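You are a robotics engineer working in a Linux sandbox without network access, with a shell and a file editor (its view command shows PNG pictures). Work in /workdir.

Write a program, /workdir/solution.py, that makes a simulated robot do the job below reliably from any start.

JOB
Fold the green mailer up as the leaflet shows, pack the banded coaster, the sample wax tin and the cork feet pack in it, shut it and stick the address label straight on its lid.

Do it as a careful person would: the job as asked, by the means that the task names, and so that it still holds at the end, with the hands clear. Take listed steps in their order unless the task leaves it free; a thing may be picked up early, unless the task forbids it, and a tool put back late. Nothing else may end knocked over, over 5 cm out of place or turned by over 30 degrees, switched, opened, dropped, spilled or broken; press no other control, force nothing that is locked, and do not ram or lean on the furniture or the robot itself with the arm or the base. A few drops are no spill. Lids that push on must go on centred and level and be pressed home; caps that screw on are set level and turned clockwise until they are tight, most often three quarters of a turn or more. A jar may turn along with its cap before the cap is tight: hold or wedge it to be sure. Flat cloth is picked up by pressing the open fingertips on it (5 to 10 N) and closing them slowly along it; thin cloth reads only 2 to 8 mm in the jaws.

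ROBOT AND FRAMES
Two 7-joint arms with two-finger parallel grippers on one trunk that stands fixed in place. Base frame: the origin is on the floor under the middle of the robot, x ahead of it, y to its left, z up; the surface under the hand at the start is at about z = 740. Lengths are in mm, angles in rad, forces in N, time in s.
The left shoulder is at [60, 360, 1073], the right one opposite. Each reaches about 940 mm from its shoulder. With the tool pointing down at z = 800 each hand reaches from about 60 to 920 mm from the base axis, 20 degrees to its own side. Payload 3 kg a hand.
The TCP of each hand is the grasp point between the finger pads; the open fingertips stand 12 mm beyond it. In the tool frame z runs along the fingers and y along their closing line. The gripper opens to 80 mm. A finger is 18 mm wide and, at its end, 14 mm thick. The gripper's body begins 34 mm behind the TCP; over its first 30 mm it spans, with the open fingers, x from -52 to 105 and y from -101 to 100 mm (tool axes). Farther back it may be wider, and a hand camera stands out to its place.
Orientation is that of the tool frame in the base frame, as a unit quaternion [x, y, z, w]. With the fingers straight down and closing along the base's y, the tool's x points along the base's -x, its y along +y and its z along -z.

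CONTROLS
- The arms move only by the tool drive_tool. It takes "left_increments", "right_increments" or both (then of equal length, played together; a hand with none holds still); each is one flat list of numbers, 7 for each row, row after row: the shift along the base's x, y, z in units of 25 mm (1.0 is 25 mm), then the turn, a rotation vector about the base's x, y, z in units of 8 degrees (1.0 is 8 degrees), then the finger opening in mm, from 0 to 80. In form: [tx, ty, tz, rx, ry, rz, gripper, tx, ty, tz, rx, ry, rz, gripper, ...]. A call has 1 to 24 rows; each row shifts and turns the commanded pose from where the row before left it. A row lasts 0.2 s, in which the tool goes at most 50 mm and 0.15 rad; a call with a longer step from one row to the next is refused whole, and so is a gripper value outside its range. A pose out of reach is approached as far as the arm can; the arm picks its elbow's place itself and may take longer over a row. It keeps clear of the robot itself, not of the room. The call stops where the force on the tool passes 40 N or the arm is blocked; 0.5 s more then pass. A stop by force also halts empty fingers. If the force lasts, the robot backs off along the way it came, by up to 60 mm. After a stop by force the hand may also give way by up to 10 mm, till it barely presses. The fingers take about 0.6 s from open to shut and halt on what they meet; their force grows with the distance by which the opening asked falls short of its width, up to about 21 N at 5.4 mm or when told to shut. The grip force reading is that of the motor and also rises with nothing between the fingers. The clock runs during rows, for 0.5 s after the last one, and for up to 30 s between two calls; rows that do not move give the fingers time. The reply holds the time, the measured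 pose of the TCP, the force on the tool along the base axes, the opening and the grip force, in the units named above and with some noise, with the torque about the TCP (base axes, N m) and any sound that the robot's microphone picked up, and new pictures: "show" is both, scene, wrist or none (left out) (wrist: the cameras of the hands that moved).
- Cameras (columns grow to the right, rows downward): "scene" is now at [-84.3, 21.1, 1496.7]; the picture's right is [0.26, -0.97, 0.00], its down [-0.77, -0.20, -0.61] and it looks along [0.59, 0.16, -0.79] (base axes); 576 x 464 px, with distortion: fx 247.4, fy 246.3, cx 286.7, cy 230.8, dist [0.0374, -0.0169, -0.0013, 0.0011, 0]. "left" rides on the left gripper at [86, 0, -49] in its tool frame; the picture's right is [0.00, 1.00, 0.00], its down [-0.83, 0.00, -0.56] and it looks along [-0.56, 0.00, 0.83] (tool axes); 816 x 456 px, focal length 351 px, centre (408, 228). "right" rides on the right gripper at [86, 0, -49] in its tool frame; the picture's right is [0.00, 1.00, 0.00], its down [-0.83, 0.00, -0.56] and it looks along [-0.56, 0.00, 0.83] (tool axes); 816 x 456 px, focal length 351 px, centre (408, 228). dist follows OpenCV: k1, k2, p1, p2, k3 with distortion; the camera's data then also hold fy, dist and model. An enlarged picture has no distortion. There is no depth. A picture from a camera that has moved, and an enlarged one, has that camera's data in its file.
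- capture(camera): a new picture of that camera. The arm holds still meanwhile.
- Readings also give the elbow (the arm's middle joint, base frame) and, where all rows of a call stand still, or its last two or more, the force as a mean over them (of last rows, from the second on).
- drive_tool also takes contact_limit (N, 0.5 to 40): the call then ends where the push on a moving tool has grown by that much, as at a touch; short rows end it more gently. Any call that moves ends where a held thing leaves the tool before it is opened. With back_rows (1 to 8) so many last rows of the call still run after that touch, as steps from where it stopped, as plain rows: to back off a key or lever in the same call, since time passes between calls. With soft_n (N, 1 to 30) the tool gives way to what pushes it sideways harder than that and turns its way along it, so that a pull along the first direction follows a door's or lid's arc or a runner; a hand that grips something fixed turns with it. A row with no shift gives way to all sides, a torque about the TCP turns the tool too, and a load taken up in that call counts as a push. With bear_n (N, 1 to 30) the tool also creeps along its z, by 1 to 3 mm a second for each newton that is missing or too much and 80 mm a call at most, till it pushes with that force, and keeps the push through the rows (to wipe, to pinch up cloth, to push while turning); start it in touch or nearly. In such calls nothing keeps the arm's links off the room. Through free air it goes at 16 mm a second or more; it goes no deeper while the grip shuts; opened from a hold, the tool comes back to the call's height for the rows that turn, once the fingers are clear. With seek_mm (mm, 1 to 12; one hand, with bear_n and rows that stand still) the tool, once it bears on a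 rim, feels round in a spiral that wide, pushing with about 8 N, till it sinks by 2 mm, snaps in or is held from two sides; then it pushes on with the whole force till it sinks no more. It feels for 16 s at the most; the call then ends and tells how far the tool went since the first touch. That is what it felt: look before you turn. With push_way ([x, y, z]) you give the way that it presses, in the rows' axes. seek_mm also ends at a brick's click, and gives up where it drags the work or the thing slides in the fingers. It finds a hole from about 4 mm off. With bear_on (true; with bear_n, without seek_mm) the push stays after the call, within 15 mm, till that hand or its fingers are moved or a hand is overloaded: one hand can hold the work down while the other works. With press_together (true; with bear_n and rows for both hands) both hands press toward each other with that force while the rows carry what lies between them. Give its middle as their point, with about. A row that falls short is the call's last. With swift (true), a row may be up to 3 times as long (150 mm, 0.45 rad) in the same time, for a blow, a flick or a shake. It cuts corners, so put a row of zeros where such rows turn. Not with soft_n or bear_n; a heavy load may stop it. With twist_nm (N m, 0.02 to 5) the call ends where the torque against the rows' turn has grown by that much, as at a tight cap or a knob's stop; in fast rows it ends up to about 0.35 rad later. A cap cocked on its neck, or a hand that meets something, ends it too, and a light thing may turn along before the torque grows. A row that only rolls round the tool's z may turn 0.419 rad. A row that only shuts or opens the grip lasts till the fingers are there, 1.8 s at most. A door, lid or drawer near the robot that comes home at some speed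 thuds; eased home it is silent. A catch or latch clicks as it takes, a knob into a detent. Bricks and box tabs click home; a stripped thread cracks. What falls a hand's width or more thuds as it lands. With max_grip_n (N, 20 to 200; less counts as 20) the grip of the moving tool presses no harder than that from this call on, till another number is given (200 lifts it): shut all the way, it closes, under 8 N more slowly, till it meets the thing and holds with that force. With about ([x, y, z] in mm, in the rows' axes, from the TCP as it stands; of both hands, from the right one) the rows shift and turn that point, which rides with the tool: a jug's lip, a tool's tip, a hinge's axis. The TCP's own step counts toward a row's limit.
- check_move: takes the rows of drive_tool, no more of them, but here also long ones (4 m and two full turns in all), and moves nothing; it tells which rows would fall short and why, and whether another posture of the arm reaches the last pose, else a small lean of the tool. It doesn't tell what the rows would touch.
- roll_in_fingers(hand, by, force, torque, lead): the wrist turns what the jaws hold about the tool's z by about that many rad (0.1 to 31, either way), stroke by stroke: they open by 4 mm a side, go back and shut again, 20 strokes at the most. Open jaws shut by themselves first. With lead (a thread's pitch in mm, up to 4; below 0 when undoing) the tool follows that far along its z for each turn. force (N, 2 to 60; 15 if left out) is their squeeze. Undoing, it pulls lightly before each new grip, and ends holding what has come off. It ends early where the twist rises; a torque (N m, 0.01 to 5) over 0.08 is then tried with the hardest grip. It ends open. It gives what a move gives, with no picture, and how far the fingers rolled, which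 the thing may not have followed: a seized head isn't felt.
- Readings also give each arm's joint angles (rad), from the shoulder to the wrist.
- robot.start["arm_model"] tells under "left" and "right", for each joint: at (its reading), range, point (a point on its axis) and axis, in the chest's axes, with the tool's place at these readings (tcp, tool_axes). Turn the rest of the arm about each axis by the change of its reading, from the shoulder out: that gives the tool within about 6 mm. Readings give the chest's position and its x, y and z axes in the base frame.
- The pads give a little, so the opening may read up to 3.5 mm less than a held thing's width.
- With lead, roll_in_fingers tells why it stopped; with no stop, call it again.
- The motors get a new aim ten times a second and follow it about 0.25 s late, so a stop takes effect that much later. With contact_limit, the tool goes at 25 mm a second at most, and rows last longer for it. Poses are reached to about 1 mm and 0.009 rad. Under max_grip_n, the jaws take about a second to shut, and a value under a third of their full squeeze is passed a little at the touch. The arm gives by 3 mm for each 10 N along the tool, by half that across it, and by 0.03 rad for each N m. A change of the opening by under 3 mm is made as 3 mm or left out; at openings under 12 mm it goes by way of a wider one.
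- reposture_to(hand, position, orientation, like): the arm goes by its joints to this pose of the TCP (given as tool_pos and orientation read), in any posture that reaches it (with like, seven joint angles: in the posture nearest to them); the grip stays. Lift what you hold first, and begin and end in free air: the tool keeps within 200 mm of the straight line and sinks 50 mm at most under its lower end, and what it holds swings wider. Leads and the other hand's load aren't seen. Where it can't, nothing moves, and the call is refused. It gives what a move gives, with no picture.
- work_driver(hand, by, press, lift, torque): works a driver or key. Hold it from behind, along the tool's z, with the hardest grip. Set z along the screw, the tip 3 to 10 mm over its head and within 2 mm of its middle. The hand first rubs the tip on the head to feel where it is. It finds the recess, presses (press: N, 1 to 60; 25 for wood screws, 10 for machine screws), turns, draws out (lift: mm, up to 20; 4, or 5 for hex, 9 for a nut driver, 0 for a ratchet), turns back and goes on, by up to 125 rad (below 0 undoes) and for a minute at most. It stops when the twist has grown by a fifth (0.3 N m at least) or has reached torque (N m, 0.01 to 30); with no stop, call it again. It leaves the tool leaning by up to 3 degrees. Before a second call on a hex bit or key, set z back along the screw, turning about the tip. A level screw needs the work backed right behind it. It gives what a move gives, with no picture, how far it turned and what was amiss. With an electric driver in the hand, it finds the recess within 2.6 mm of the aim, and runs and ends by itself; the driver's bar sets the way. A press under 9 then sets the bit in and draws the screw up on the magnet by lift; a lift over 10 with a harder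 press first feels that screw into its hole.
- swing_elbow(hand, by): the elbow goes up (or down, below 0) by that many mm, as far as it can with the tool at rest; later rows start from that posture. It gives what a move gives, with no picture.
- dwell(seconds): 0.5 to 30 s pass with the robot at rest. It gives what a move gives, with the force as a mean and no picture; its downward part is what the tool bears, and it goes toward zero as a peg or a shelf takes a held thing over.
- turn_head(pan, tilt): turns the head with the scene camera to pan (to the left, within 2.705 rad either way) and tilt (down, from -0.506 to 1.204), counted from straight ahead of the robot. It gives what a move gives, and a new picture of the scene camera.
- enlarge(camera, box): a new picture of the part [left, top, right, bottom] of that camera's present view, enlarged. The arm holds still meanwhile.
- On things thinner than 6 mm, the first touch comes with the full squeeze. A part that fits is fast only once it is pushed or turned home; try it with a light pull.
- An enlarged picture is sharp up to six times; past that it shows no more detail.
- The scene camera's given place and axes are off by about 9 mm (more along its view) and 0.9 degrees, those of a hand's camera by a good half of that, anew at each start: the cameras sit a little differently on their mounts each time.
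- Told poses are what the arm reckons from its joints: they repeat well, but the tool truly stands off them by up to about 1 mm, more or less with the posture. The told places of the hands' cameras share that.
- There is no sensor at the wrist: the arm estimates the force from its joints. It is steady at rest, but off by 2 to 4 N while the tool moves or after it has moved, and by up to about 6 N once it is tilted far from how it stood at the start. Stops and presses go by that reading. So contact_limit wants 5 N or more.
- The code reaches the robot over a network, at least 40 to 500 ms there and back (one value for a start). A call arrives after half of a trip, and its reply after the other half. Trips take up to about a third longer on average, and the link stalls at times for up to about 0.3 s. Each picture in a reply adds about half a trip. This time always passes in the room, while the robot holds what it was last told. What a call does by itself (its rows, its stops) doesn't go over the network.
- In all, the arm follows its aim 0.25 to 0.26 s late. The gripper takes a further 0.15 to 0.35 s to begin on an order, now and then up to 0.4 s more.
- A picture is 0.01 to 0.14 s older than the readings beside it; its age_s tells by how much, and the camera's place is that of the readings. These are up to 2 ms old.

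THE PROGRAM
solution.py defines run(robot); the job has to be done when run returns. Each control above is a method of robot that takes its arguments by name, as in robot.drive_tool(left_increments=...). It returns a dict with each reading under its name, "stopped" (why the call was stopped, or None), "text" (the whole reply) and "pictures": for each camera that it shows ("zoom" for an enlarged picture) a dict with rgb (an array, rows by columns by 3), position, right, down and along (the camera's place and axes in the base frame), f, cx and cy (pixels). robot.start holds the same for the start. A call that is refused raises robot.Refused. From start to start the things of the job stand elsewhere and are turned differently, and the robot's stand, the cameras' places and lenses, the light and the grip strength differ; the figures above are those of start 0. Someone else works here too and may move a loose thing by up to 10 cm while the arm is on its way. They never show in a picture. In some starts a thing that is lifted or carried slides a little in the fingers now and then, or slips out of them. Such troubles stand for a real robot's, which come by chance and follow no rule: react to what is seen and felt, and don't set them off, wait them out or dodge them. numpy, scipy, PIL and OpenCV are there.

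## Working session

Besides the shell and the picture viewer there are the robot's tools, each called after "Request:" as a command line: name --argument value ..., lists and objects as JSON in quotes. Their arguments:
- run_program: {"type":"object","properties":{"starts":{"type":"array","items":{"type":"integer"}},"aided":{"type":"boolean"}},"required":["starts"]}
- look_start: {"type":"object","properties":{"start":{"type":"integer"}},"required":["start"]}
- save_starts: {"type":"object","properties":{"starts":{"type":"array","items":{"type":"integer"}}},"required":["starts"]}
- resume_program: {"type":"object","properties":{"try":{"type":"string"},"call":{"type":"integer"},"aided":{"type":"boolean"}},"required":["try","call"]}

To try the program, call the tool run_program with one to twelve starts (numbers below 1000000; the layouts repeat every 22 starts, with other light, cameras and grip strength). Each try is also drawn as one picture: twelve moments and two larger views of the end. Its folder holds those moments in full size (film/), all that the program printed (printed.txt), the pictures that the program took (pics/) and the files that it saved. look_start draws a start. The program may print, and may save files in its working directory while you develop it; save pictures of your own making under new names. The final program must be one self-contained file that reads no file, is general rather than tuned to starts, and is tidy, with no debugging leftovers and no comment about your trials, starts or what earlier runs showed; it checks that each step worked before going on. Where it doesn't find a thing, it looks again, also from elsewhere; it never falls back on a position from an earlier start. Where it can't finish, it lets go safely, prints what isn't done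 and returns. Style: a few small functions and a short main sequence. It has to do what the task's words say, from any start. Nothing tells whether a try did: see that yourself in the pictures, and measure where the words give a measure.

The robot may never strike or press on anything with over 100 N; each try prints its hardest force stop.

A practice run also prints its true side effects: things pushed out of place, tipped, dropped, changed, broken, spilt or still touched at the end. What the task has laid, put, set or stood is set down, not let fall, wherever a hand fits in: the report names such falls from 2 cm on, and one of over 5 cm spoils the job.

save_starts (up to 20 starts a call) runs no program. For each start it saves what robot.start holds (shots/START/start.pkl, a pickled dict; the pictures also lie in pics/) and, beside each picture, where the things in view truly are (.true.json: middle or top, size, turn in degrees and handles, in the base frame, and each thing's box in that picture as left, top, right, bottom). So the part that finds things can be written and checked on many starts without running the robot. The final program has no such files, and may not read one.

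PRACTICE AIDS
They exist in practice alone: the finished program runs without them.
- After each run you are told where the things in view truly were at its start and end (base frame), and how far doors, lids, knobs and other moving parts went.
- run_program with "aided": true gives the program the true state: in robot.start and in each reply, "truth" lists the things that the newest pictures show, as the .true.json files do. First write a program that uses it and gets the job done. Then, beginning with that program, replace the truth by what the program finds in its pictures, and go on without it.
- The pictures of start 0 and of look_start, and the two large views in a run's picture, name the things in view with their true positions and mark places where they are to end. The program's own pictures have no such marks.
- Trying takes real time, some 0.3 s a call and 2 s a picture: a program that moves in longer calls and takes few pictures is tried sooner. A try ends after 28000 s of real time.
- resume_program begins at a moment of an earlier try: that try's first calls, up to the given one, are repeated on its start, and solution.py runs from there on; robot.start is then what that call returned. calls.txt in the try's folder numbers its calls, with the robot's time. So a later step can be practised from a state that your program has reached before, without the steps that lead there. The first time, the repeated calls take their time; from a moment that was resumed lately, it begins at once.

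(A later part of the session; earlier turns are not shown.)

```bash
cd /workdir; ls; wc -l src/*; cat src/a_base.py
```

```text
__pycache__
dev
log.sh
mk.sh
mock.sh
pics
res.sh
runs
shots
solution.py
src
src_bak1
start0
  319 src/a_base.py
  134 src/b_eyes.py
  248 src/b_model.py
  644 src/c_steps.py
  131 src/hook.py
   31 src/mock_eyes.py
    1 src/r.py
    3 src/t.py
   15 src/truth_eyes.py
    2 src/w.py
 1528 total
"""Fold the green mailer, pack it, shut it and stick the label on.

Lengths are in mm and angles in degrees. The mailer's frame has its origin under the middle of
the base, u to the robot's right, v toward the lid and z up. Most steps are written for the
right hand and are mirrored in u for the left one. A pose is (TCP, tool axes, finger opening).
"""
import re
from collections import namedtuple

import cv2
import numpy as np
from scipy.spatial.transform import Rotation

LEFT, RIGHT = -1, 1
HAND = {LEFT: 'left', RIGHT: 'right'}
TABLE = 740.0
CLEAR = 1080.0
UP, DOWN, OUT, FRONT = (0, 0, 1), (0, 0, -1), (1, 0, 0), (0, -1, 0)
STILL = [(None, None, None)]


class Snag(Exception):
    """A step did not go as it should."""


# ---------------------------------------------------------------- geometry

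def vec(*parts):
    return np.array(parts, float)


def unit(v):
    return np.asarray(v, float) / np.linalg.norm(v)


def sin(angle):
    return np.sin(np.radians(angle))


def cos(angle):
    return np.cos(np.radians(angle))


def rot(axis, angle):
    return Rotation.from_rotvec(unit(axis) * np.radians(angle)).as_matrix()


def axes(z, x):
    """Tool axes with the fingers along z and the camera on the side of x."""
    z = unit(z)
    x = unit(x - z * np.dot(x, z))
    return np.column_stack([x, np.cross(z, x), z])


def along(dip):
    """The direction toward the lid that dips by this angle."""
    return vec(0, cos(dip), -sin(dip))


def lean(angle):
    """The direction of a tool that leans outward from the vertical."""
    return vec(-sin(angle), 0, -cos(angle))


def fingers(opening):
    return None, None, opening


def raised(pose, height, opening=None):
    return pose[0] + vec(0, 0, height), pose[1], pose[2] if opening is None else opening


def between(start, end, step, turn):
    """Poses after start up to end, at most a step and a turn (rad) apart."""
    shift = end[0] - start[0]
    spin = Rotation.from_matrix(end[1] @ start[1].T).as_rotvec()
    count = max(1, int(np.ceil(max(np.linalg.norm(shift) / step, np.linalg.norm(spin) / turn))))
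    return [(start[0] + shift * k / count, Rotation.from_rotvec(spin * k / count).as_matrix() @ start[1])
            for k in range(1, count + 1)]


class Frame:
    """The frame of a thing, as seen by the hand of one side."""

    def __init__(self, origin, turn, side=RIGHT):
        self.origin, self.turn, self.side = origin, turn, side
        self.axes = turn @ np.diag([side, 1, 1])
        self.yaw = np.degrees(np.arctan2(turn[1, 0], turn[0, 0]))

    @staticmethod
    def flat(x, y, yaw):
        return Frame(vec(x, y, TABLE), rot(UP, yaw))

    def moved(self, shift, turn=0):
        return Frame(self.at(shift), self.turn @ rot(UP, turn), self.side)

    def on(self, side):
        return Frame(self.origin, self.turn, side)

    def tipped(self, angle, pivot):
        """With this side raised, turned about the line u = pivot on the table."""
        spin, point = rot(-self.side * self.turn[:, 1], angle), self.at((pivot, 0, 0))
        return Frame(point + spin @ (self.origin - point), spin @ self.turn, self.side)

    def at(self, point):
        return self.origin + np.asarray(point, float) @ self.axes.T

    def local(self, point):
        return (point - self.origin) @ self.axes

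    def pose(self, point, z, x, opening=None):
        return self.at(point), axes(self.axes @ z, self.axes @ x), opening

    def tip(self, point, z, x, opening=None):
        """The pose that puts the middle between the fingertips at the point."""
        return self.pose(point - 12 * unit(z), z, x, opening)


# ---------------------------------------------------------------- the robot

class Arm:
    """Kinematics of one arm, to choose the posture in which a step begins."""

    def __init__(self, start, side):
        model, chest = start['arm_model'][HAND[side]], vec(*start['chest position'])
        turn = np.array(start['chest axes']).T
        self.side, self.zero = side, vec(*model['at'])
        self.points = np.array(model['point']) @ turn.T + chest
        self.axes = np.array([unit(turn @ axis) for axis in model['axis']])
        self.low, self.high = (np.array(model['range']) + (0.08, -0.08)).T
        self.tcp = turn @ model['tcp'] + chest
        self.tool = Rotation.from_matrix(turn @ np.array(model['tool_axes']).T).as_matrix()

    def forward(self, joints):
        turn, shift, points, directions = np.eye(3), np.zeros(3), [], []
        spins = Rotation.from_rotvec(self.axes * (joints - self.zero)[:, None]).as_matrix()
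        for point, axis, spin in zip(self.points, self.axes, spins):
            points.append(turn @ point + shift)
            directions.append(turn @ axis)
            shift, turn = shift + turn @ (point - spin @ point), turn @ spin
        return np.array(points), np.array(directions), turn @ self.tcp + shift, turn @ self.tool

    @staticmethod
    def rates(points, directions, tcp):
        return np.vstack([np.cross(directions, tcp - points).T / 300, directions.T])

    def swivel(self, points):
        """How far the elbow is swung outward, and the axis of that swing."""
        axis, elbow = unit(points[5] - points[1]), points[3] - points[1]
        out = unit(np.cross(axis, UP))
        return np.degrees(np.arctan2(self.side * elbow @ out, elbow @ np.cross(out, axis))), axis

    def solve(self, pose, joints, swivel=None, rounds=60):
        """Joints near the given ones for the pose, and by how much they miss it."""
        for _ in range(rounds):
            points, directions, tcp, tool = self.forward(joints)
            error = np.r_[(pose[0] - tcp) / 300, Rotation.from_matrix(pose[1] @ tool.T).as_rotvec()]
            rates = self.rates(points, directions, tcp)
            if swivel is not None:
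                now, axis = self.swivel(points)
                error = np.r_[error, 0.1 * np.radians(swivel - now)]
                rates = np.vstack([rates, 0.1 * self.side * np.r_[directions[:3] @ axis, 0, 0, 0, 0]])
            step = rates.T @ np.linalg.solve(rates @ rates.T + 1e-4 * np.eye(len(error)), error)
            joints = np.clip(joints + step / max(1, abs(step).max() / 0.3), self.low, self.high)
            if abs(step).max() < 1e-3:
                break
        return joints, 300 * np.linalg.norm(error)

    def strain(self, joints, poses):
        """How near the arm comes to its limits on the way through the poses."""
        worst = 0
        for pose in poses[:1] + [p for a, b in zip(poses, poses[1:]) for p in between(a, b, 60, 0.3)]:
            joints, miss = self.solve(pose, joints, rounds=8)
            margin = min((joints - self.low).min(), (self.high - joints).min())
            points, directions, tcp, _ = self.forward(joints)
            swing = abs(self.swivel(points)[0] - 56)
            ease = np.linalg.svd(self.rates(points, directions, tcp), compute_uv=False)[-1]
            worst = max(worst, miss + 80 * max(0, 0.17 - margin) + 40 * max(0, 0.27 - ease)
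                        + 0.05 * swing + 0.2 * max(0, swing - 28))
        return worst

    def postures(self, poses, now):
        """(cost, joints) for the first pose, best first."""
        found = []
        for roll in (-2.4, 0.6):
            joints = vec(-0.9, 0.9, 1.7, 2.2, -0.95, 1.3, roll)
            for swivel in (50, 35, 20, 65, 80, 95):
                joints, miss = self.solve(poses[0], joints, swivel)
                twin = joints * (1, -1, 1, 1, 1, 1, 1) - np.pi * np.sign(joints) * (1, 0, 1, 0, 0, 0, 0)
                for option in (joints, twin):
                    if miss < 3 and (self.low <= option).all() and (option <= self.high).all() \
                            and (option[1] > 0 or now[1] < -0.3):
                        found.append((self.strain(option, poses) + abs(option - now)[:3].max(), option))
        return sorted(found, key=lambda item: item[0])


class Rig:
    """The two arms, driven through poses in the base frame."""

    def __init__(self, robot):
        self.robot, self.state = robot, robot.start
        self.arms = {side: Arm(robot.start, side) for side in HAND}
        self.aim = {side: self.pose(side) for side in HAND}
        self.opening = {side: min(80.0, self.width(side)) for side in HAND}
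        self.holding = {side: False for side in HAND}
        self.clicks = 0

    def pose(self, side):
        return (vec(*self.state[HAND[side] + '_tool_pos']),
                Rotation.from_quat(self.state[HAND[side] + '_orientation']).as_matrix())

    def width(self, side):
        return self.state[HAND[side] + '_grip_width']

    def force(self, side):
        return np.linalg.norm(self.state[HAND[side] + '_contact_force'])

    def joints(self, side):
        return vec(*self.state[HAND[side] + '_joint angles'])

    def postures(self, side, poses):
        return self.arms[side].postures(poses, self.joints(side))

    def cost(self, side, poses):
        found = self.postures(side, poses)
        return found[0][0] if found else np.inf

    def plan(self, side, way, step, turn):
        """The way cut into poses that are one row apart."""
        poses = [(*self.aim[side], self.opening[side])]
        for pose in way:
            goal = [old if new is None else new for old, new in zip(poses[-1], pose)]
            poses += [(*part, goal[2]) for part in between(poses[-1], goal, step, turn)]
        return poses[1:]

    def rows(self, side, poses):
        rows = []
        for position, tool, opening in poses:
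            spin = Rotation.from_matrix(tool @ self.aim[side][1].T).as_rotvec(degrees=True)
            rows += [*(position - self.aim[side][0]) / 25, *spin / 8, opening]
            self.aim[side], self.opening[side] = (position, tool), opening
            self.holding[side] &= opening == 0
        return [float(number) for number in rows]

    def together(self, ways, step=45, turn=0.14, **options):
        """Drive each hand through its poses; None in a pose leaves that part as it is."""
        plans = {side: self.plan(side, way, step, turn) for side, way in ways.items()}
        count = max(map(len, plans.values()))
        plans = {side: poses + poses[-1:] * (count - len(poses)) for side, poses in plans.items()}
        for first in range(0, count, 24):
            rows = {HAND[side] + '_increments': self.rows(side, plans[side][first:first + 24]) for side in plans}
            self.state = self.robot.drive_tool(**rows, **options)
            self.clicks += str(self.state.get('heard')).count('click')
            if self.state['stopped']:
                self.aim.update({side: self.pose(side) for side in plans})
                freed = re.search(r'row (\d+) \((\w+) hand\): the held thing left', self.state['stopped'])
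                if not freed or self.holding[LEFT if freed[2] == 'left' else RIGHT]:
                    raise Snag('a move was stopped: %s' % self.state['stopped'])
                rest = {side: poses[first + int(freed[1]) - 1:] for side, poses in plans.items()}
                return self.together(rest, step, turn, **options)
        for side in plans:
            miss = np.linalg.norm(self.pose(side)[0] - self.aim[side][0])
            if miss > 16 or (miss > 3 and self.force(side) < 6):
                self.aim[side] = self.pose(side)

    def go(self, side, way, step=45, **options):
        self.together({side: way}, step, **options)

    def press(self, side, force, way=STILL * 8, step=45, **options):
        """Drive on while the hand bears down with this force."""
        self.go(side, way, step, bear_n=force, push_way=list(DOWN), **options)

    def wait(self, seconds):
        self.state = self.robot.dwell(seconds=seconds)

    def rise(self, side, height=CLEAR):
        position, tool = self.pose(side)
        if position[2] < height - 5:
            self.aim[side] = position, tool
            self.go(side, [(vec(*position[:2], height), None, None)])

    def reposture(self, side, poses):
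        """Go by the joints to the first pose, in the posture that best suits the rest."""
        position, tool = poses[0][:2]
        for _, joints in self.postures(side, poses)[:5]:
            try:
                self.state = self.robot.reposture_to(
                    hand=HAND[side], position=position.tolist(), like=joints.tolist(),
                    orientation=Rotation.from_matrix(tool).as_quat().tolist())
            except self.robot.Refused:
                continue
            self.aim[side] = position, tool
            return True
        return False

    def fly(self, side, poses):
        """The same; where the robot finds no way, roll the wrist and go straight there first."""
        if self.reposture(side, poses):
            return
        if not self.postures(side, poses):
            raise Snag('the %s arm cannot reach its place' % HAND[side])
        arm, joints = self.arms[side], self.joints(side)
        roll = (self.postures(side, poses)[0][1] - joints) * (0, 0, 0, 0, 0, 0, 1)
        self.go(side, [(None, arm.forward(joints + share * roll)[3], None) for share in (0.5, 1)]
                + [(*poses[0][:2], None)], 30)
        self.reposture(side, poses)

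    def enter(self, side, poses, height=CLEAR):
        """Come down from above to the first pose, ready for the rest."""
        self.rise(side, height)
        self.fly(side, [raised(poses[0], max(0, height - poses[0][0][2]))] + poses)
        self.go(side, poses[:1])

    def park(self, side):
        """Out of the scene camera's view and of the other arm's way."""
        self.rise(side)
        self.fly(side, [(vec(330, -560 * side, 1120), axes(DOWN, vec(-1, -0.3 * side, 0)))])
```

```bash
cd /workdir; cat src/c_steps.py
```

```text
# ---------------------------------------------------------------- front and back wall

BACK_CREASE = vec(0, 63.8, 1.45)
LID_CREASE = vec(0, 63.8, 69.35)


def edge_pose(box, tilt, push, dip=87, height=0.8, opening=70):
    """The near fingertip against the blank's front edge, with the base tilted about its back crease."""
    edge = BACK_CREASE - (194 - push) * along(tilt) + (45, 0, height)
    return box.tip(edge + opening / 2 * along(dip - 90), along(dip), OUT, opening)


def wall_pose(box, tilt, dip, slide=0, height=0, opening=0):
    """The grip on the front wall, with the base tilted about its back crease."""
    crease = BACK_CREASE - 127.6 * along(tilt) + (45, slide, height)
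    return box.pose(crease - 57 * along(dip), along(dip), OUT, opening)


def roll_poses(box):
    return [edge_pose(box, 0, 0), wall_pose(box, 45, 58), wall_pose(box, 137, 115, -35), wall_pose(box, 0, 121)]


def pin_pose(box, v, height=0):
    """The other hand's shut fingers on the blank, leaning out of the way."""
    if box.side == LEFT:
        return box.on(RIGHT).tip((15, v + 6, 9 + height), lean(42), (-1, 0, 0), 0)
    return box.on(LEFT).tip((0, v, 9 + height), rot(UP, -45) @ along(120), (-1, -1, 0), 0)


def pin(rig, box, v):
    rig.go(-box.side, [pin_pose(box, v, 12), pin_pose(box, v)], 10)
    rig.press(-box.side, 27, STILL * 4, bear_on=True)


def feel_edge(rig, box, dip, height, give):
    """Push on till the edge springs the finger open by so much; gives how far that took."""
    for push in np.arange(1, 17, 1.2):
        rig.go(box.side, [edge_pose(box, 0, push, dip, height)], 3)
        if rig.width(box.side) > 70 + give:
            break
    return push


def lever_edge(rig, box):
    """Lever the front edge up by friction, so that it stays a little off the table."""
    side, start = box.side, edge_pose(box, 0, -7)
    rig.go(side, [raised(start, 20), raised(start, 5)], 15)
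    rig.go(side, [start], 3)
    rig.press(side, 6, STILL * 3)
    rig.aim[side] = raised(start, -1)[:2]
    push = feel_edge(rig, box, 87, 0.8, 1.45)
    rig.go(side, [edge_pose(box, tilt, push + 1) for tilt in (1.5, 5, 11, 18, 26, 34)] + STILL * 2, 10)
    rig.go(side, [edge_pose(box, 30, push - 6), edge_pose(box, 28, -25)], 11)
    rig.aim[side] = rig.pose(side)


def scoop_edge(rig, box):
    """Lever the raised edge up again, slip the finger under it and grip; tells if that worked."""
    side = box.side
    rig.go(side, [edge_pose(box, 0, -16, 72, 25)], 20)
    rig.go(side, [edge_pose(box, 0, -14, 72, 4)], 8)
    push = feel_edge(rig, box, 72, 4, 0.5)
    arc = (5, 0.5, 72), (12, 1.5, 70), (20, 3, 64), (28, 5, 58), (36, 8, 56), (42, 12, 56)
    rig.go(side, [edge_pose(box, tilt, push + more, dip, 4) for tilt, more, dip in arc], 8)
    rig.go(side, [edge_pose(box, 42, push + 12, 56, 4, 40), wall_pose(box, 47, 58, opening=40)], 5)
    if not has_card(rig, side):
        rig.go(side, [fingers(70), edge_pose(box, 40, -25)], 20)
    return rig.holding[side]


def has_card(rig, side):
    rig.go(side, [fingers(0)])
    rig.holding[side] = 1.2 < rig.width(side) < 8
    return rig.holding[side]


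def grip_card(rig, side):
    if not has_card(rig, side):
        raise Snag('the %s hand has missed the card' % HAND[side])


def roll_over(rig, box):
    """Swing the base over the back wall and back again, then overbend the front wall."""
    side, slide = box.side, -35
    rig.go(side, [wall_pose(box, 60, 66, 2), wall_pose(box, 75, 80, 2)], 11)
    position = pin_pose(box, 150, 60)[0] + box.on(-side).axes @ (40, 12, 0)
    rig.go(-side, [(position, None, None), (position + box.on(-side).axes @ (70, 0, 120), None, None)])
    rig.park(-side)
    rig.go(side, [wall_pose(box, 78, 97, slide, 1)], 11)
    rig.press(side, 10)
    over = (90, 101), (102, 106), (114, 111), (126, 115)
    rig.press(side, 10, [wall_pose(box, tilt, dip, slide) for tilt, dip in over], 6)
    for _ in range(3):
        position, tool = rig.aim[side] = rig.pose(side)
        crease = box.local(position + 57 * tool[:, 2])
        tilt = 180 - np.degrees(np.arcsin(min(1, (crease[2] - 1) / 127.6)))
        slide = crease[1] - 63.8 + 127.6 * cos(tilt)
        if tilt > 134:
            break
        rig.press(side, 10, [wall_pose(box, 137, 115, slide)] + STILL * 3, 6)
    rig.press(side, 10, STILL * 20)
    rig.aim[side] = rig.pose(side)
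    back = ((122, 112, slide, 3), (105, 100, slide, 6), (90, 85, slide / 2, 8), (75, 78, 0, 6),
            (55, 80, 0, 4), (35, 85, 0, 4), (15, 90, 0, 6), (0, 90, 0, 10))
    rig.go(side, [wall_pose(box, *point) for point in back], 11)
    rig.press(side, 6)
    rig.press(side, 6, [wall_pose(box, 0, 121, 0, 10)] + STILL * 18, 8)
    rig.go(side, [wall_pose(box, 0, 100, 0, 12), wall_pose(box, 0, 72, 0, 12), fingers(56)] + STILL, 15)
    rig.aim[side] = rig.pose(side)
    rig.go(side, [box.pose((45, -63.8, 0) - 150 * along(72), along(72), OUT)], 15)


def raise_walls(rig, eyes):
    box = eyes.box.on(RIGHT if rig.cost(RIGHT, roll_poses(eyes.box)) < 8 else LEFT)
    rig.enter(-box.side, [pin_pose(box, 105, 12), pin_pose(box, 150)])
    rig.enter(box.side, [edge_pose(box, 0, -7, height=20)] + roll_poses(box))
    eyes.recheck()
    pin(rig, box, 105)
    for _ in range(5):
        lever_edge(rig, box)
        if scoop_edge(rig, box):
            break
    else:
        raise Snag('the front edge would not lift')
    rig.aim[-box.side] = rig.pose(-box.side)
    rig.go(-box.side, [pin_pose(box, 105, 12)], 10)
    pin(rig, box, 150)
    roll_over(rig, box)
    rig.park(box.side)
    eyes.locate(front=62, back=62)
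    eyes.demand(front=45, back=45)


# ---------------------------------------------------------------- side walls

WALL = dict(front_ear=90, back_ear=90, outer=90, top=90, inner=90)


def hold_pose(box, angle, opening=0, height=0, u=64):
    """The grip on the front wall, which stands at this angle."""
    return box.pose((u, -63.8, 1.45) - (50 + height) * along(angle), along(angle), OUT, opening)


def hold_front(rig, box, angle, u=64):
    way = [hold_pose(box, angle, 50, height, u) for height in (90, 0)]
    rig.enter(box.side, way)
    rig.go(box.side, way[1:], 20)
    grip_card(rig, box.side)


def free_front(rig, box, angle, u=64):
    rig.go(box.side, [fingers(opening) for opening in (7, 12, 18, 26, 36)])
    rig.go(box.side, [hold_pose(box, angle, 36, 90, u)], 20)


def ear_pose(box, end, wall, angle, reach, outward, backward, turn, height=0):
    """The shut fingers behind an ear of the back (end 1) or front (end -1) wall."""
    up, inward = vec(0, end * cos(wall), sin(wall)), vec(0, -end * sin(wall), cos(wall))
    ear = vec(cos(angle), 0, 0) + inward * sin(angle)
    behind = vec(sin(angle), 0, 0) - inward * cos(angle)
    z = -unit(vec(np.tan(np.radians(outward)), np.tan(np.radians(backward)), 1))
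    point = (99.8, end * 63.8, 1.45) + (39 - 3 * end) * up + reach * ear + (14.5 + end / 2) * behind
    return box.tip(point - height * z, z, (cos(turn), -sin(turn), 0), 0)


def crease_ear(rig, side, way, back):
    rig.go(side, way, 12)
    rig.wait(4)
    rig.go(side, back, 20)


def crease_ears(rig, box):
    """Overbend both ears of this side, so that they stay about square."""
    def front(angle, reach=45, height=0):
        return ear_pose(box, -1, 88, angle, reach, 20, 0, 30, height)

    def back(angle, reach=44, outward=20, backward=-10, turn=70, wall=72, height=0):
        return ear_pose(box, 1, wall, angle, reach, outward, backward, turn, height)

    side, behind = box.side, back(-25, 52, 27, -15, 0, 66)
    fore = [front(-12, 38)] + [front(angle) for angle in (15, 40, 65, 90, 115, 135, 149)]
    around = [box.pose((195, 10, 130), lean(27), OUT, 0)]
    around += [(behind[0] + box.axes @ shift, *behind[1:]) for shift in ((42, 0, 50), (38, 0, 0), (20, 0, 0))]
    aft = [back(0, 52, 27, -15, 0), back(30, 52, 27, -15, 10), back(60, 50, 22, -12, 35), back(90, 48, 20, -10, 55),
           back(120, turn=60), back(145), back(160), back(174)]
    rig.enter(side, [front(-12, 38, 100)] + fore + around + aft)
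    crease_ear(rig, side, fore, [front(120), front(90), front(65), front(65, height=70)])
    rig.go(side, around[:3])
    crease_ear(rig, side, around[3:] + aft, [back(150), back(130, 42), back(115, 42, height=25), back(100, height=80)])


def inner_pose(box, u, z, outward, opening):
    """The inner fingertip at (u, z); it keeps to the front of a flap that points at the leaflet."""
    shy = np.interp(u, (130, 210), (0, 27)) * np.interp(box.yaw, (-75, -65), (0, box.side == RIGHT))
    point = vec(u, -5 - shy, z) + (opening / 2 + 7) * lean(outward - 90)
    return box.tip(point, lean(outward), FRONT, opening)


def flap_pose(box, angle, outward, under=14, into=1.5):
    """The shut fingers under the free edge of the side flap, which is raised by this angle."""
    flap = lean(-90 - angle)
    edge = (103.2, 0, 1.45) + 139 * flap + 1.45 * lean(-angle)
    point = edge + under * (lean(outward) if angle + outward < 90 else -flap) + (7 - into) * lean(outward - 90)
    return inner_pose(box, point[0], point[2], outward, 0)


def roll_poses_side(box):
    """The inner finger leads the inner wall over the ears and down."""
    arc = (25, 20, 40), (50, 20, 70), (75, 20, 70), (95, 15, 66), (115, 8, 58), (130, 0, 52)
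    return [inner_pose(box, 100 - 48 * sin(angle) + 5 * cos(angle), 72 + 48 * cos(angle) + 5 * sin(angle), *hand)
            for angle, *hand in arc]


def straddle_pose(box, opening, z, outward=0):
    """The fingers on both faces of the double wall."""
    return box.tip((104.7 - max(opening, 9.5) / 2, 0, z), lean(outward), FRONT, opening)


def tip_up(rig, box, angle, pivot, front):
    rig.go(-box.side, [hold_pose(box.tipped(angle * k / 3, pivot).on(-box.side), front) for k in (1, 2, 3)], 10)
    return box.tipped(angle, pivot)


def lift_flap(rig, box, tilt, pivot, front):
    """Get under the flap of the tipped box and raise it while the holder sets the box down."""
    side, tipped = box.side, box.tipped(tilt, pivot)
    stages = [(box.tipped(tilt * share, pivot), angle, outward + tilt * share) for share, angle, outward in
              ((1, 0, 12), (1, 12, 15), (0.75, 28, 15), (0.4, 46, 15), (0, 65, 15), (0, 76, 15), (0, 84, 15), (0, 91, 15))]
    poses = [flap_pose(frame, angle, outward, 16, 3) for frame, angle, outward in stages]
    beside = [flap_pose(tipped, 0, tilt + 8, -70, -10), flap_pose(tipped, 0, tilt + 8, 24, -12)]
    rig.enter(side, beside + poses + roll_poses_side(box))
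    rig.go(side, beside[1:], 20)
    for (frame, _, _), pose in zip(stages, poses):
        rig.together({side: [pose], -side: [hold_pose(frame.on(-side), front)]}, 8)


def roll_wall(rig, box):
    side = box.side
    rig.go(side, roll_poses_side(box), 10)
    rig.go(side, [straddle_pose(box, opening, max(29, opening - 4)) for opening in range(48, 19, -4)], 5)


def lock_wall(rig, box):
    """Pinch the double wall, rock it till its tabs find their slots, and press it home."""
    side, clicks = box.side, rig.clicks
    rig.go(side, [straddle_pose(box, 14, 29, -3), straddle_pose(box, 7.5, 29, 2), straddle_pose(box, 7.5, 29, 8)],
           5, turn=0.04)
    for _ in range(3):
        rig.go(side, [straddle_pose(box, 7.5, 29, outward) for outward in (-6, 8, 0)], turn=0.06)
        rig.press(side, 29, STILL * 14)
        rig.press(side, 29, [fingers(14)] + STILL * 10)
        position, tool = rig.aim[side] = rig.pose(side)
        rig.go(side, [(position + (0, 0, 9), None, None)])
        if rig.clicks >= clicks + 2:
            return
    raise Snag('the tabs did not click home')


def leave_wall(rig, box):
    rig.go(box.side, [fingers(26)] + STILL + [box.tip((99, 0, 110), DOWN, FRONT, 26)], 15)
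    rig.park(box.side)


def ear_grip_pose(box, wall, opening=0, away=0):
    """The grip on the back ear, with the back wall at this angle."""
    point = (99.8, 63.8, 1.45) - 46 * along(180 - wall) - 44 * along(90 - wall)
    return box.pose(point - away * along(165 - wall), along(165 - wall), FRONT, opening)


def span_pose(box, shift=0, height=0, tilt=16, opening=80):
    """One fingertip on the top edge of the back ear, the other against the front wall."""
    skew = rot(UP, -10)
    point = (103, 20 + shift, 58.5 + height) - (opening / 2 + 14) * skew @ along(-tilt)
    return box.tip(point, skew @ along(90 - tilt), skew @ OUT, opening)


def stand_walls(rig, eyes, side):
    """Bring front and back wall upright by their ears, and leave the other hand holding them so."""
    box = eyes.box.on(side)
    way = [ear_grip_pose(box, wall) for wall in (62, 72, 82, 91)]
    rig.enter(side, [ear_grip_pose(box, 62, 30, 70)] + way)
    rig.go(side, [ear_grip_pose(box, 62, 30)], 15)
    grip_card(rig, side)
    rig.press(side, 6, way[1:], 8)
    rig.press(side, 22, bear_on=True)
    rig.enter(-side, [span_pose(box.on(-side), -30, 70), span_pose(box.on(-side))])
    other = eyes.locate(-side, back=90, outer=8).on(-side)
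    rig.go(-side, [span_pose(other, -30, 22)], 10)
    rig.go(-side, [span_pose(other, -12, 20), span_pose(other, -2, 12), span_pose(other, 0, 3)], 6)
    rig.press(-side, 22)
    rig.press(-side, 22, [span_pose(other, 0, 3, 0, 76)] + STILL * 4, 2, bear_on=True)
    rig.go(side, [fingers(22)] + STILL + [ear_grip_pose(box, 91, 22, 50), box.tip((170, -20, 170), lean(8), FRONT, 0)], 20)


def prepare_side(rig, eyes, side, flap):
    """Crease the ears of this side, and its flap too if asked, while the other hand tips the box."""
    hold_front(rig, eyes.box.on(-side), 78)
    box = eyes.locate(front=78).on(side)
    crease_ears(rig, tip_up(rig, box, 22, -104.7 if flap else -172, 88))
    if flap:
        lift_flap(rig, box, 22, -104.7, 88)
        rig.wait(3)
        rig.go(side, [inner_pose(box, u, z, 15, 0) for u, z in ((135, 120), (180, 105), (215, 160))], 20)
    else:
        rig.rise(side)
        rig.go(-side, [hold_pose(box.on(-side), 88)], 10)
    rig.go(-side, [hold_pose(box.on(-side), 78)], 10)
    free_front(rig, box.on(-side), 78)
    rig.park(side)
    rig.park(-side)
    eyes.locate(side, front=65, front_ear=87, back_ear=87, outer=42 * flap)
    eyes.demand(side, front_ear=65, back_ear=65, outer=28 if flap else -20)


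def first_wall(rig, eyes, side):
    stand_walls(rig, eyes, side)
    box = eyes.locate(front=88, back=92).on(side)
    eyes.demand(front=78, back=80)
    rest = min(50, eyes.angles['outer', side] - 2)
    beside = [flap_pose(box, rest, 8, -60, -16), flap_pose(box, rest, 8, 14, -14)]
    way = [flap_pose(box, angle, min(15, angle / 4.5)) for angle in (rest, rest / 2 + 30, 60, 70, 77, 84, 90)]
    rig.enter(side, beside + way + roll_poses_side(box), TABLE + 180)
    rig.go(side, beside[1:], 20)
    rig.go(side, way, 10)
    rig.press(-side, 10, bear_on=True)
    box = eyes.locate(side, outer=88).on(side)
    eyes.demand(side, outer=80)
    roll_wall(rig, box)
    rig.aim[-side] = rig.pose(-side)
    rig.go(-side, [span_pose(box.on(-side), -6, 15), span_pose(box.on(-side), -20, 70)], 8)
    lock_wall(rig, box)
    leave_wall(rig, box)
    rig.park(-side)
    eyes.locate(side, front=87, back=88, **WALL)


def second_wall(rig, eyes, side):
    hold_front(rig, eyes.box.on(-side), 87)
    box = eyes.locate().on(side)
    tip_up(rig, box, 26, -104.7, 87)
    lift_flap(rig, box, 26, -104.7, 87)
    box = eyes.locate(side, outer=90).on(side)
    roll_wall(rig, box)
    free_front(rig, box.on(-side), 87)
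    lock_wall(rig, box)
    rig.park(-side)
    eyes.box = Frame.flat(*box.origin[:2], -90)
    rig.go(side, [straddle_pose(box, 8, 31)] + STILL + [straddle_pose(eyes.box.on(side), 8, 31)], 8)
    leave_wall(rig, eyes.box.on(side))
    eyes.locate(side, front=89, back=89, **WALL)


# ---------------------------------------------------------------- packing

def best_grip(rig, place, height):
    """The tool's axes in a thing's frame, closing along its x, that suit the left arm best."""
    options = []
    for pitch in (0, 12, 24):
        for camera in (-1, 1):
            grip = axes(DOWN, vec(0, camera, 0)) @ rot(FRONT, pitch)
            pose = place.at((0, 0, height)), place.turn @ grip, None
            options.append((rig.cost(LEFT, [raised(pose, 200), pose]) + 0.2 * pitch + (pose[1][0, 0] > 0), grip))
        cost, grip = min(options, key=lambda option: option[0])
        if cost < 7 + 0.2 * pitch:
            break
    return grip


def pick(rig, eyes, name, height, width, opening):
    """Take a thing with the left hand; gives the tool's axes in the thing's frame."""
    def pose(above, opening):
        return place.at((0, 0, height + above)), place.turn @ grip, opening

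    place = eyes.find(name)
    grip = best_grip(rig, place, height)
    rig.enter(LEFT, [pose(70, opening), pose(0, opening)])
    seen, place = place, eyes.refine(name, place)
    if np.linalg.norm(place.origin - seen.origin) > 20:
        raise Snag('the %s has moved' % name)
    rig.go(LEFT, [pose(50, opening), pose(0, opening)], 20)
    rig.go(LEFT, [fingers(0)])
    if not width - 5 < rig.width(LEFT) < width + 3:
        raise Snag('the %s is not in the fingers' % name)
    rig.holding[LEFT] = True
    rig.go(LEFT, [pose(25, 0)], 10)
    rig.go(LEFT, [pose(180, 0)], 25)
    return grip


def check_packed(rig, eyes, name, point):
    rig.go(LEFT, [eyes.box.pose((point[0], 0, 190), DOWN, FRONT, 80)] + STILL)
    eyes.confirm(name, eyes.locate().moved(point))
    rig.park(LEFT)


def pack_coaster(rig, eyes):
    """Stand it on the floor, leaning, and let it down on one finger."""
    grip = pick(rig, eyes, 'coaster', 91, 12, 48)
    box, foot = eyes.box, vec(52, 0, 2.9)
    pitch = np.degrees(np.arcsin(grip[2, 0]))

    def held(angle, height=0):
        point = foot + 87 * lean(180 - (90 - angle)) + 6 * lean(180 + angle) + (0, 0, height)
        position, tool, _ = box.pose(point, lean(angle - 90), FRONT)
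        return position, tool @ rot(FRONT, -pitch), 0

    def propped(angle, outward, depth):
        z = lean(-outward)
        return box.tip(foot + 95 * lean(90 + angle) + depth * z + 40 * lean(-90 - outward), z, FRONT, 80)

    lower = [propped(42, 18, 16), propped(36, 10, 16), propped(30, 4, 16), propped(24, 0, 15), propped(18, 0, 7)]
    away = lower[-1][0] - 10 * box.axes[:, 0], *lower[-1][1:]
    rig.enter(LEFT, [held(80, 180), held(66)] + lower, CLEAR + 60)
    rig.go(LEFT, [held(70, 40), held(66, 8)], 15)
    rig.go(LEFT, [held(66)], 4)
    rig.go(LEFT, [fingers(opening) for opening in (18, 26, 34, 42, 50, 58, 66, 74, 80)])
    rig.go(LEFT, lower + [away], 3)
    rig.go(LEFT, [raised(away, 150)], 20)
    check_packed(rig, eyes, 'lying coaster', (8, 0, 3))


def pack_flat(rig, eyes, name, width, point, outward):
    grip = pick(rig, eyes, name, 17, width, width + 18)
    z = lean(outward)
    position, tool, _ = eyes.box.pose(point + vec(0, 0, 2 + width / 2 * sin(abs(outward))) - 17 * z, z, FRONT)
    pose = position, tool @ rot(FRONT, -np.degrees(np.arcsin(grip[2, 0]))), 0
    rig.enter(LEFT, [raised(pose, 20), pose])
    rig.go(LEFT, [pose], 8)
    rig.go(LEFT, [fingers(width + 10)] + STILL + [raised(pose, 150, width + 10)], 20)
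    check_packed(rig, eyes, name, point)


# ---------------------------------------------------------------- the lid

def wing_pose(box, angle, reach, opening, away=0):
    """From the side: the front fingertip behind the lid's wing, which is folded by this angle."""
    point = vec(92.2 + reach * cos(angle) + 1.5 * sin(angle) + 4.5, 63.8 - reach * sin(angle) + 1.5 * cos(angle), 125)
    point[1] += opening / 2 + 14 * np.clip((105 - angle) / 30, 0, 1)
    return box.tip(point - away * lean(60), lean(60), (1, 0, -1), opening)


def crease_wing(rig, box):
    """Sweep the wing round against the lid and pinch it there, so that it stays square."""
    sweep = [wing_pose(box, *point) for point in
             ((-27, 46, 20), (0, 40, 20), (25, 40, 20), (50, 40, 40), (75, 38, 60), (100, 36, 70), (120, 34, 70))]
    pinch = [wing_pose(box, angle, -21 / cos(angle), 3 - 21 * sin(angle) / cos(angle)) for angle in (130, 140, 150)]
    rig.enter(box.side, sweep)
    rig.go(box.side, sweep[1:], 10)
    rig.go(box.side, pinch[:2] + [raised(pinch[2], 0, 9.5)] + STILL * 3, 6)
    rig.wait(4)
    rig.go(box.side, [sweep[-1], wing_pose(box, 90, 36, 70), wing_pose(box, 90, 36, 70, 60)], 15)


def tuck_pose(box, lid, tuck, opening=0, away=0):
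    """The grip on the tuck flap; lid is the lid's angle over the shut box."""
    point = LID_CREASE + (58, 0, 0) - 124.4 * along(lid) - (35 + away) * along(lid - tuck)
    return box.pose(point, along(lid - tuck), OUT, opening)


def crease_tuck(rig, box):
    bend = [tuck_pose(box, 90 + 2.5 * k, 17.5 * k) for k in range(1, 7)]
    rig.enter(box.side, [tuck_pose(box, 90, 0, 40, 100), tuck_pose(box, 90, 0, 40)] + bend)
    rig.go(box.side, [tuck_pose(box, 90, 0, 40)], 20)
    grip_card(rig, box.side)
    rig.go(box.side, bend, 12)
    rig.wait(2)
    rig.go(box.side, [tuck_pose(box, 98, 75), tuck_pose(box, 90, 55), fingers(50)] + STILL
           + [tuck_pose(box, 90, 55, 50, 90)], 20)


def vee_pose(box, lid, tuck, dip, depth, slack=0):
    """The crease between lid and tuck flap wedged this deep between the fingertips."""
    rear, fore = dip - lid, lid - tuck + 180 - dip
    back, front = (depth * sin(rear) + 1.45) / cos(rear) + slack, (depth * sin(fore) + 1.45) / cos(fore)
    point = LID_CREASE - 124.4 * along(lid) + depth * along(dip) + (back - front) / 2 * along(dip - 90)
    return box.tip(point, along(dip), OUT, min(80, back + front))


def shut_lid(rig, box):
    """Keep the tuck flap folded under while the lid swings down, then push the lid home."""
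    def over(shift, height, dip):
        return box.tip(LID_CREASE + (0, shift, 124.4 + height) + 37 * along(dip - 90), along(dip), OUT, 60)

    def push(lid, dip, opening):
        point = LID_CREASE - 90 * along(lid) + 1.5 * along(lid - 90) - opening / 2 * along(dip - 90)
        return box.tip(point, along(dip), OUT, opening)

    side = box.side
    near = [over(-40, 55, 90), over(-42, 20, 90), over(-45, 0, 98)]
    swing = [vee_pose(box, 90, 104, 110, 20, 6), vee_pose(box, 88, 114, 113, 27)]
    swing += [vee_pose(box, lid, 123, lid + 25, 31) for lid in np.linspace(86, 21, 8)]
    rig.enter(side, near + swing)
    rig.go(side, near, 12)
    rig.go(side, swing, 8)
    rig.go(side, [push(21, 62, swing[-1][2]), push(19, 76, 50), push(17, 90, 60)], 5)
    rig.go(side, [push(1, 90, 60)], 4)
    rig.press(side, 12)
    rig.go(side, [push(30, 90, 60)], 6)


def crease_lid(rig, eyes, side, tuck):
    """Crease this side's wing, and the tuck flap too if asked, while the other hand holds the box."""
    u = 52 if tuck else 75
    hold_front(rig, eyes.box.on(-side), 90, u)
    box = eyes.locate()
    if not tuck:
        x, y = box.origin[:2]
        box = Frame.flat(max(x, 405), min(max(y + 65, 70), eyes.places['coaster'].origin[1] - 175), -93)
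        rig.go(-side, [hold_pose(box.on(-side), 90, u=u)], 15)
        eyes.box = box
        box = eyes.locate()
    box = box.on(side)
    crease_wing(rig, box)
    if tuck:
        crease_tuck(rig, box)
    rig.park(side)
    if tuck:
        x, y = box.origin[:2]
        box = eyes.box = Frame.flat(max(x, 470), max(y - 110, 20), -88)
        rig.go(-side, [hold_pose(box.on(-side), 90, u=u)], 15)
    rig.go(-side, [fingers(36)] + STILL)
    rig.go(-side, [box.on(-side).tip((u, v, z), DOWN, OUT) for v, z in ((-64, 73), (-124, 78))], 20)
    rig.park(-side)
    eyes.locate(side, wing=93, tuck=56 * tuck)
    eyes.demand(side, wing=84, tuck=35 if tuck else -20)


# ---------------------------------------------------------------- the label

def pinch_pose(frame, point, dip, opening, away=0):
    """From the left front, with the jaws closing on the faces of a sheet that dips along v."""
    skew = rot(along(dip - 90), -30)
    return frame.tip(point - away * skew @ along(dip), skew @ along(dip), skew @ OUT, opening)


def take_label(rig, eyes):
    label = eyes.find('label')

    def pinch(opening, away=0, height=0):
        return pinch_pose(label, vec(0, -45 + min(8, height / 6), 80 + height), 38, opening, away)

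    rig.enter(LEFT, [pinch(36, 40), pinch(36)])
    rig.go(LEFT, [pinch(36)], 10)
    rig.go(LEFT, [fingers(0)] + STILL)
    rig.go(LEFT, [pinch(0, 0, 15), pinch(0, 0, 50)], 6)
    rig.go(LEFT, [pinch(0, 0, 150)], 15)


def lay_label(rig, box):
    """Touch the far end down at the back of the lid, lay the rest toward the front and let go."""
    def held(slope, height=0, opening=0, back=0):
        chord = 102 - max(0, 46 - slope) ** 2 / 400
        return pinch_pose(box, (20, 57 - back, 69 + height) - chord * along(slope), 52, opening)

    def finger(height):
        return box.tip((35, 40, 69 + height), (-0.6, -0.3, -1), OUT, 0)

    rig.enter(LEFT, [held(59, 10), held(12)])
    rig.go(LEFT, [held(slope) for slope in (59, 54, 46, 36, 26, 18, 13)], 5)
    rig.enter(RIGHT, [finger(10)])
    rig.press(RIGHT, 6, bear_on=True)
    rig.go(LEFT, [held(13, 0, 6), held(13, 5, 16)] + STILL + [held(13, 5, 16, 35)], 3)
    rig.park(LEFT)
    rig.park(RIGHT)


def smooth_label(rig, box):
    def dab(v, height):
        return box.tip((20, v, 68 + height), DOWN, FRONT, 24)

    rig.enter(RIGHT, [dab(48, 10), dab(-48, 10)])
    for v in np.linspace(48, -48, 6):
        rig.go(RIGHT, [dab(v, 10), dab(v, 6)], 10)
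        rig.press(RIGHT, 8)
        rig.aim[RIGHT] = rig.pose(RIGHT)
        rig.go(RIGHT, [dab(v, 14)], 10)
    rig.park(RIGHT)


def shut(rig, eyes):
    shut_lid(rig, eyes.box.on(RIGHT))
    rig.park(RIGHT)
    eyes.locate(lid=91, tuck=89)
    eyes.demand(lid=86, tuck=80)


def label(rig, eyes):
    take_label(rig, eyes)
    lay_label(rig, eyes.box)
    smooth_label(rig, eyes.locate())


STEPS = [
    ('find the blank', survey),
    ('raise the front and the back wall', raise_walls),
    ('fold the left ears in', prepare_side, LEFT, False),
    ('fold the right ears in', prepare_side, RIGHT, True),
    ('roll the right wall over', first_wall, RIGHT),
    ('roll the left wall over', second_wall, LEFT),
    ('pack the coaster', pack_coaster),
    ('pack the tin', pack_flat, 'tin', 44, (25, 0, 15), -6),
    ('pack the cork feet', pack_flat, 'cork', 36, (-58, 0, 7), 12),
    ('fold the left wing in', crease_lid, LEFT, False),
    ('fold the right wing and the tuck flap in', crease_lid, RIGHT, True),
    ('shut the lid', shut),
    ('stick the label on', label)]


def let_go(rig):
    """Open both hands, draw them back along the fingers and park them."""
    for side in HAND:
        position, tool = rig.aim[side] = rig.pose(side)
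        if position[2] < CLEAR - 50:
            opening = min(80, rig.width(side) + 14)
            rig.go(side, [fingers(opening)] + STILL + [(position - 60 * tool[:, 2], None, None)], 15)
            rig.rise(side)
    for side in HAND:
        rig.park(side)


def attempt(rig, eyes, step, details):
    """Do a step; if it goes wrong, let go, look again and begin it anew."""
    for again in range(3):
        try:
            if again:
                let_go(rig)
                if step is not survey:
                    eyes.locate()
            step(rig, eyes, *details)
            return True
        except (Snag, rig.robot.Refused) as snag:
            print('Trouble:', snag)
    return False


def run(robot):
    rig = Rig(robot)
    let_go(rig)
    eyes = Eyes(rig)
    for number, (_, step, *details) in enumerate(STEPS):
        if not attempt(rig, eyes, step, details):
            let_go(rig)
            print('Not done:', '; '.join(task for task, *_ in STEPS[number:]))
            return
```

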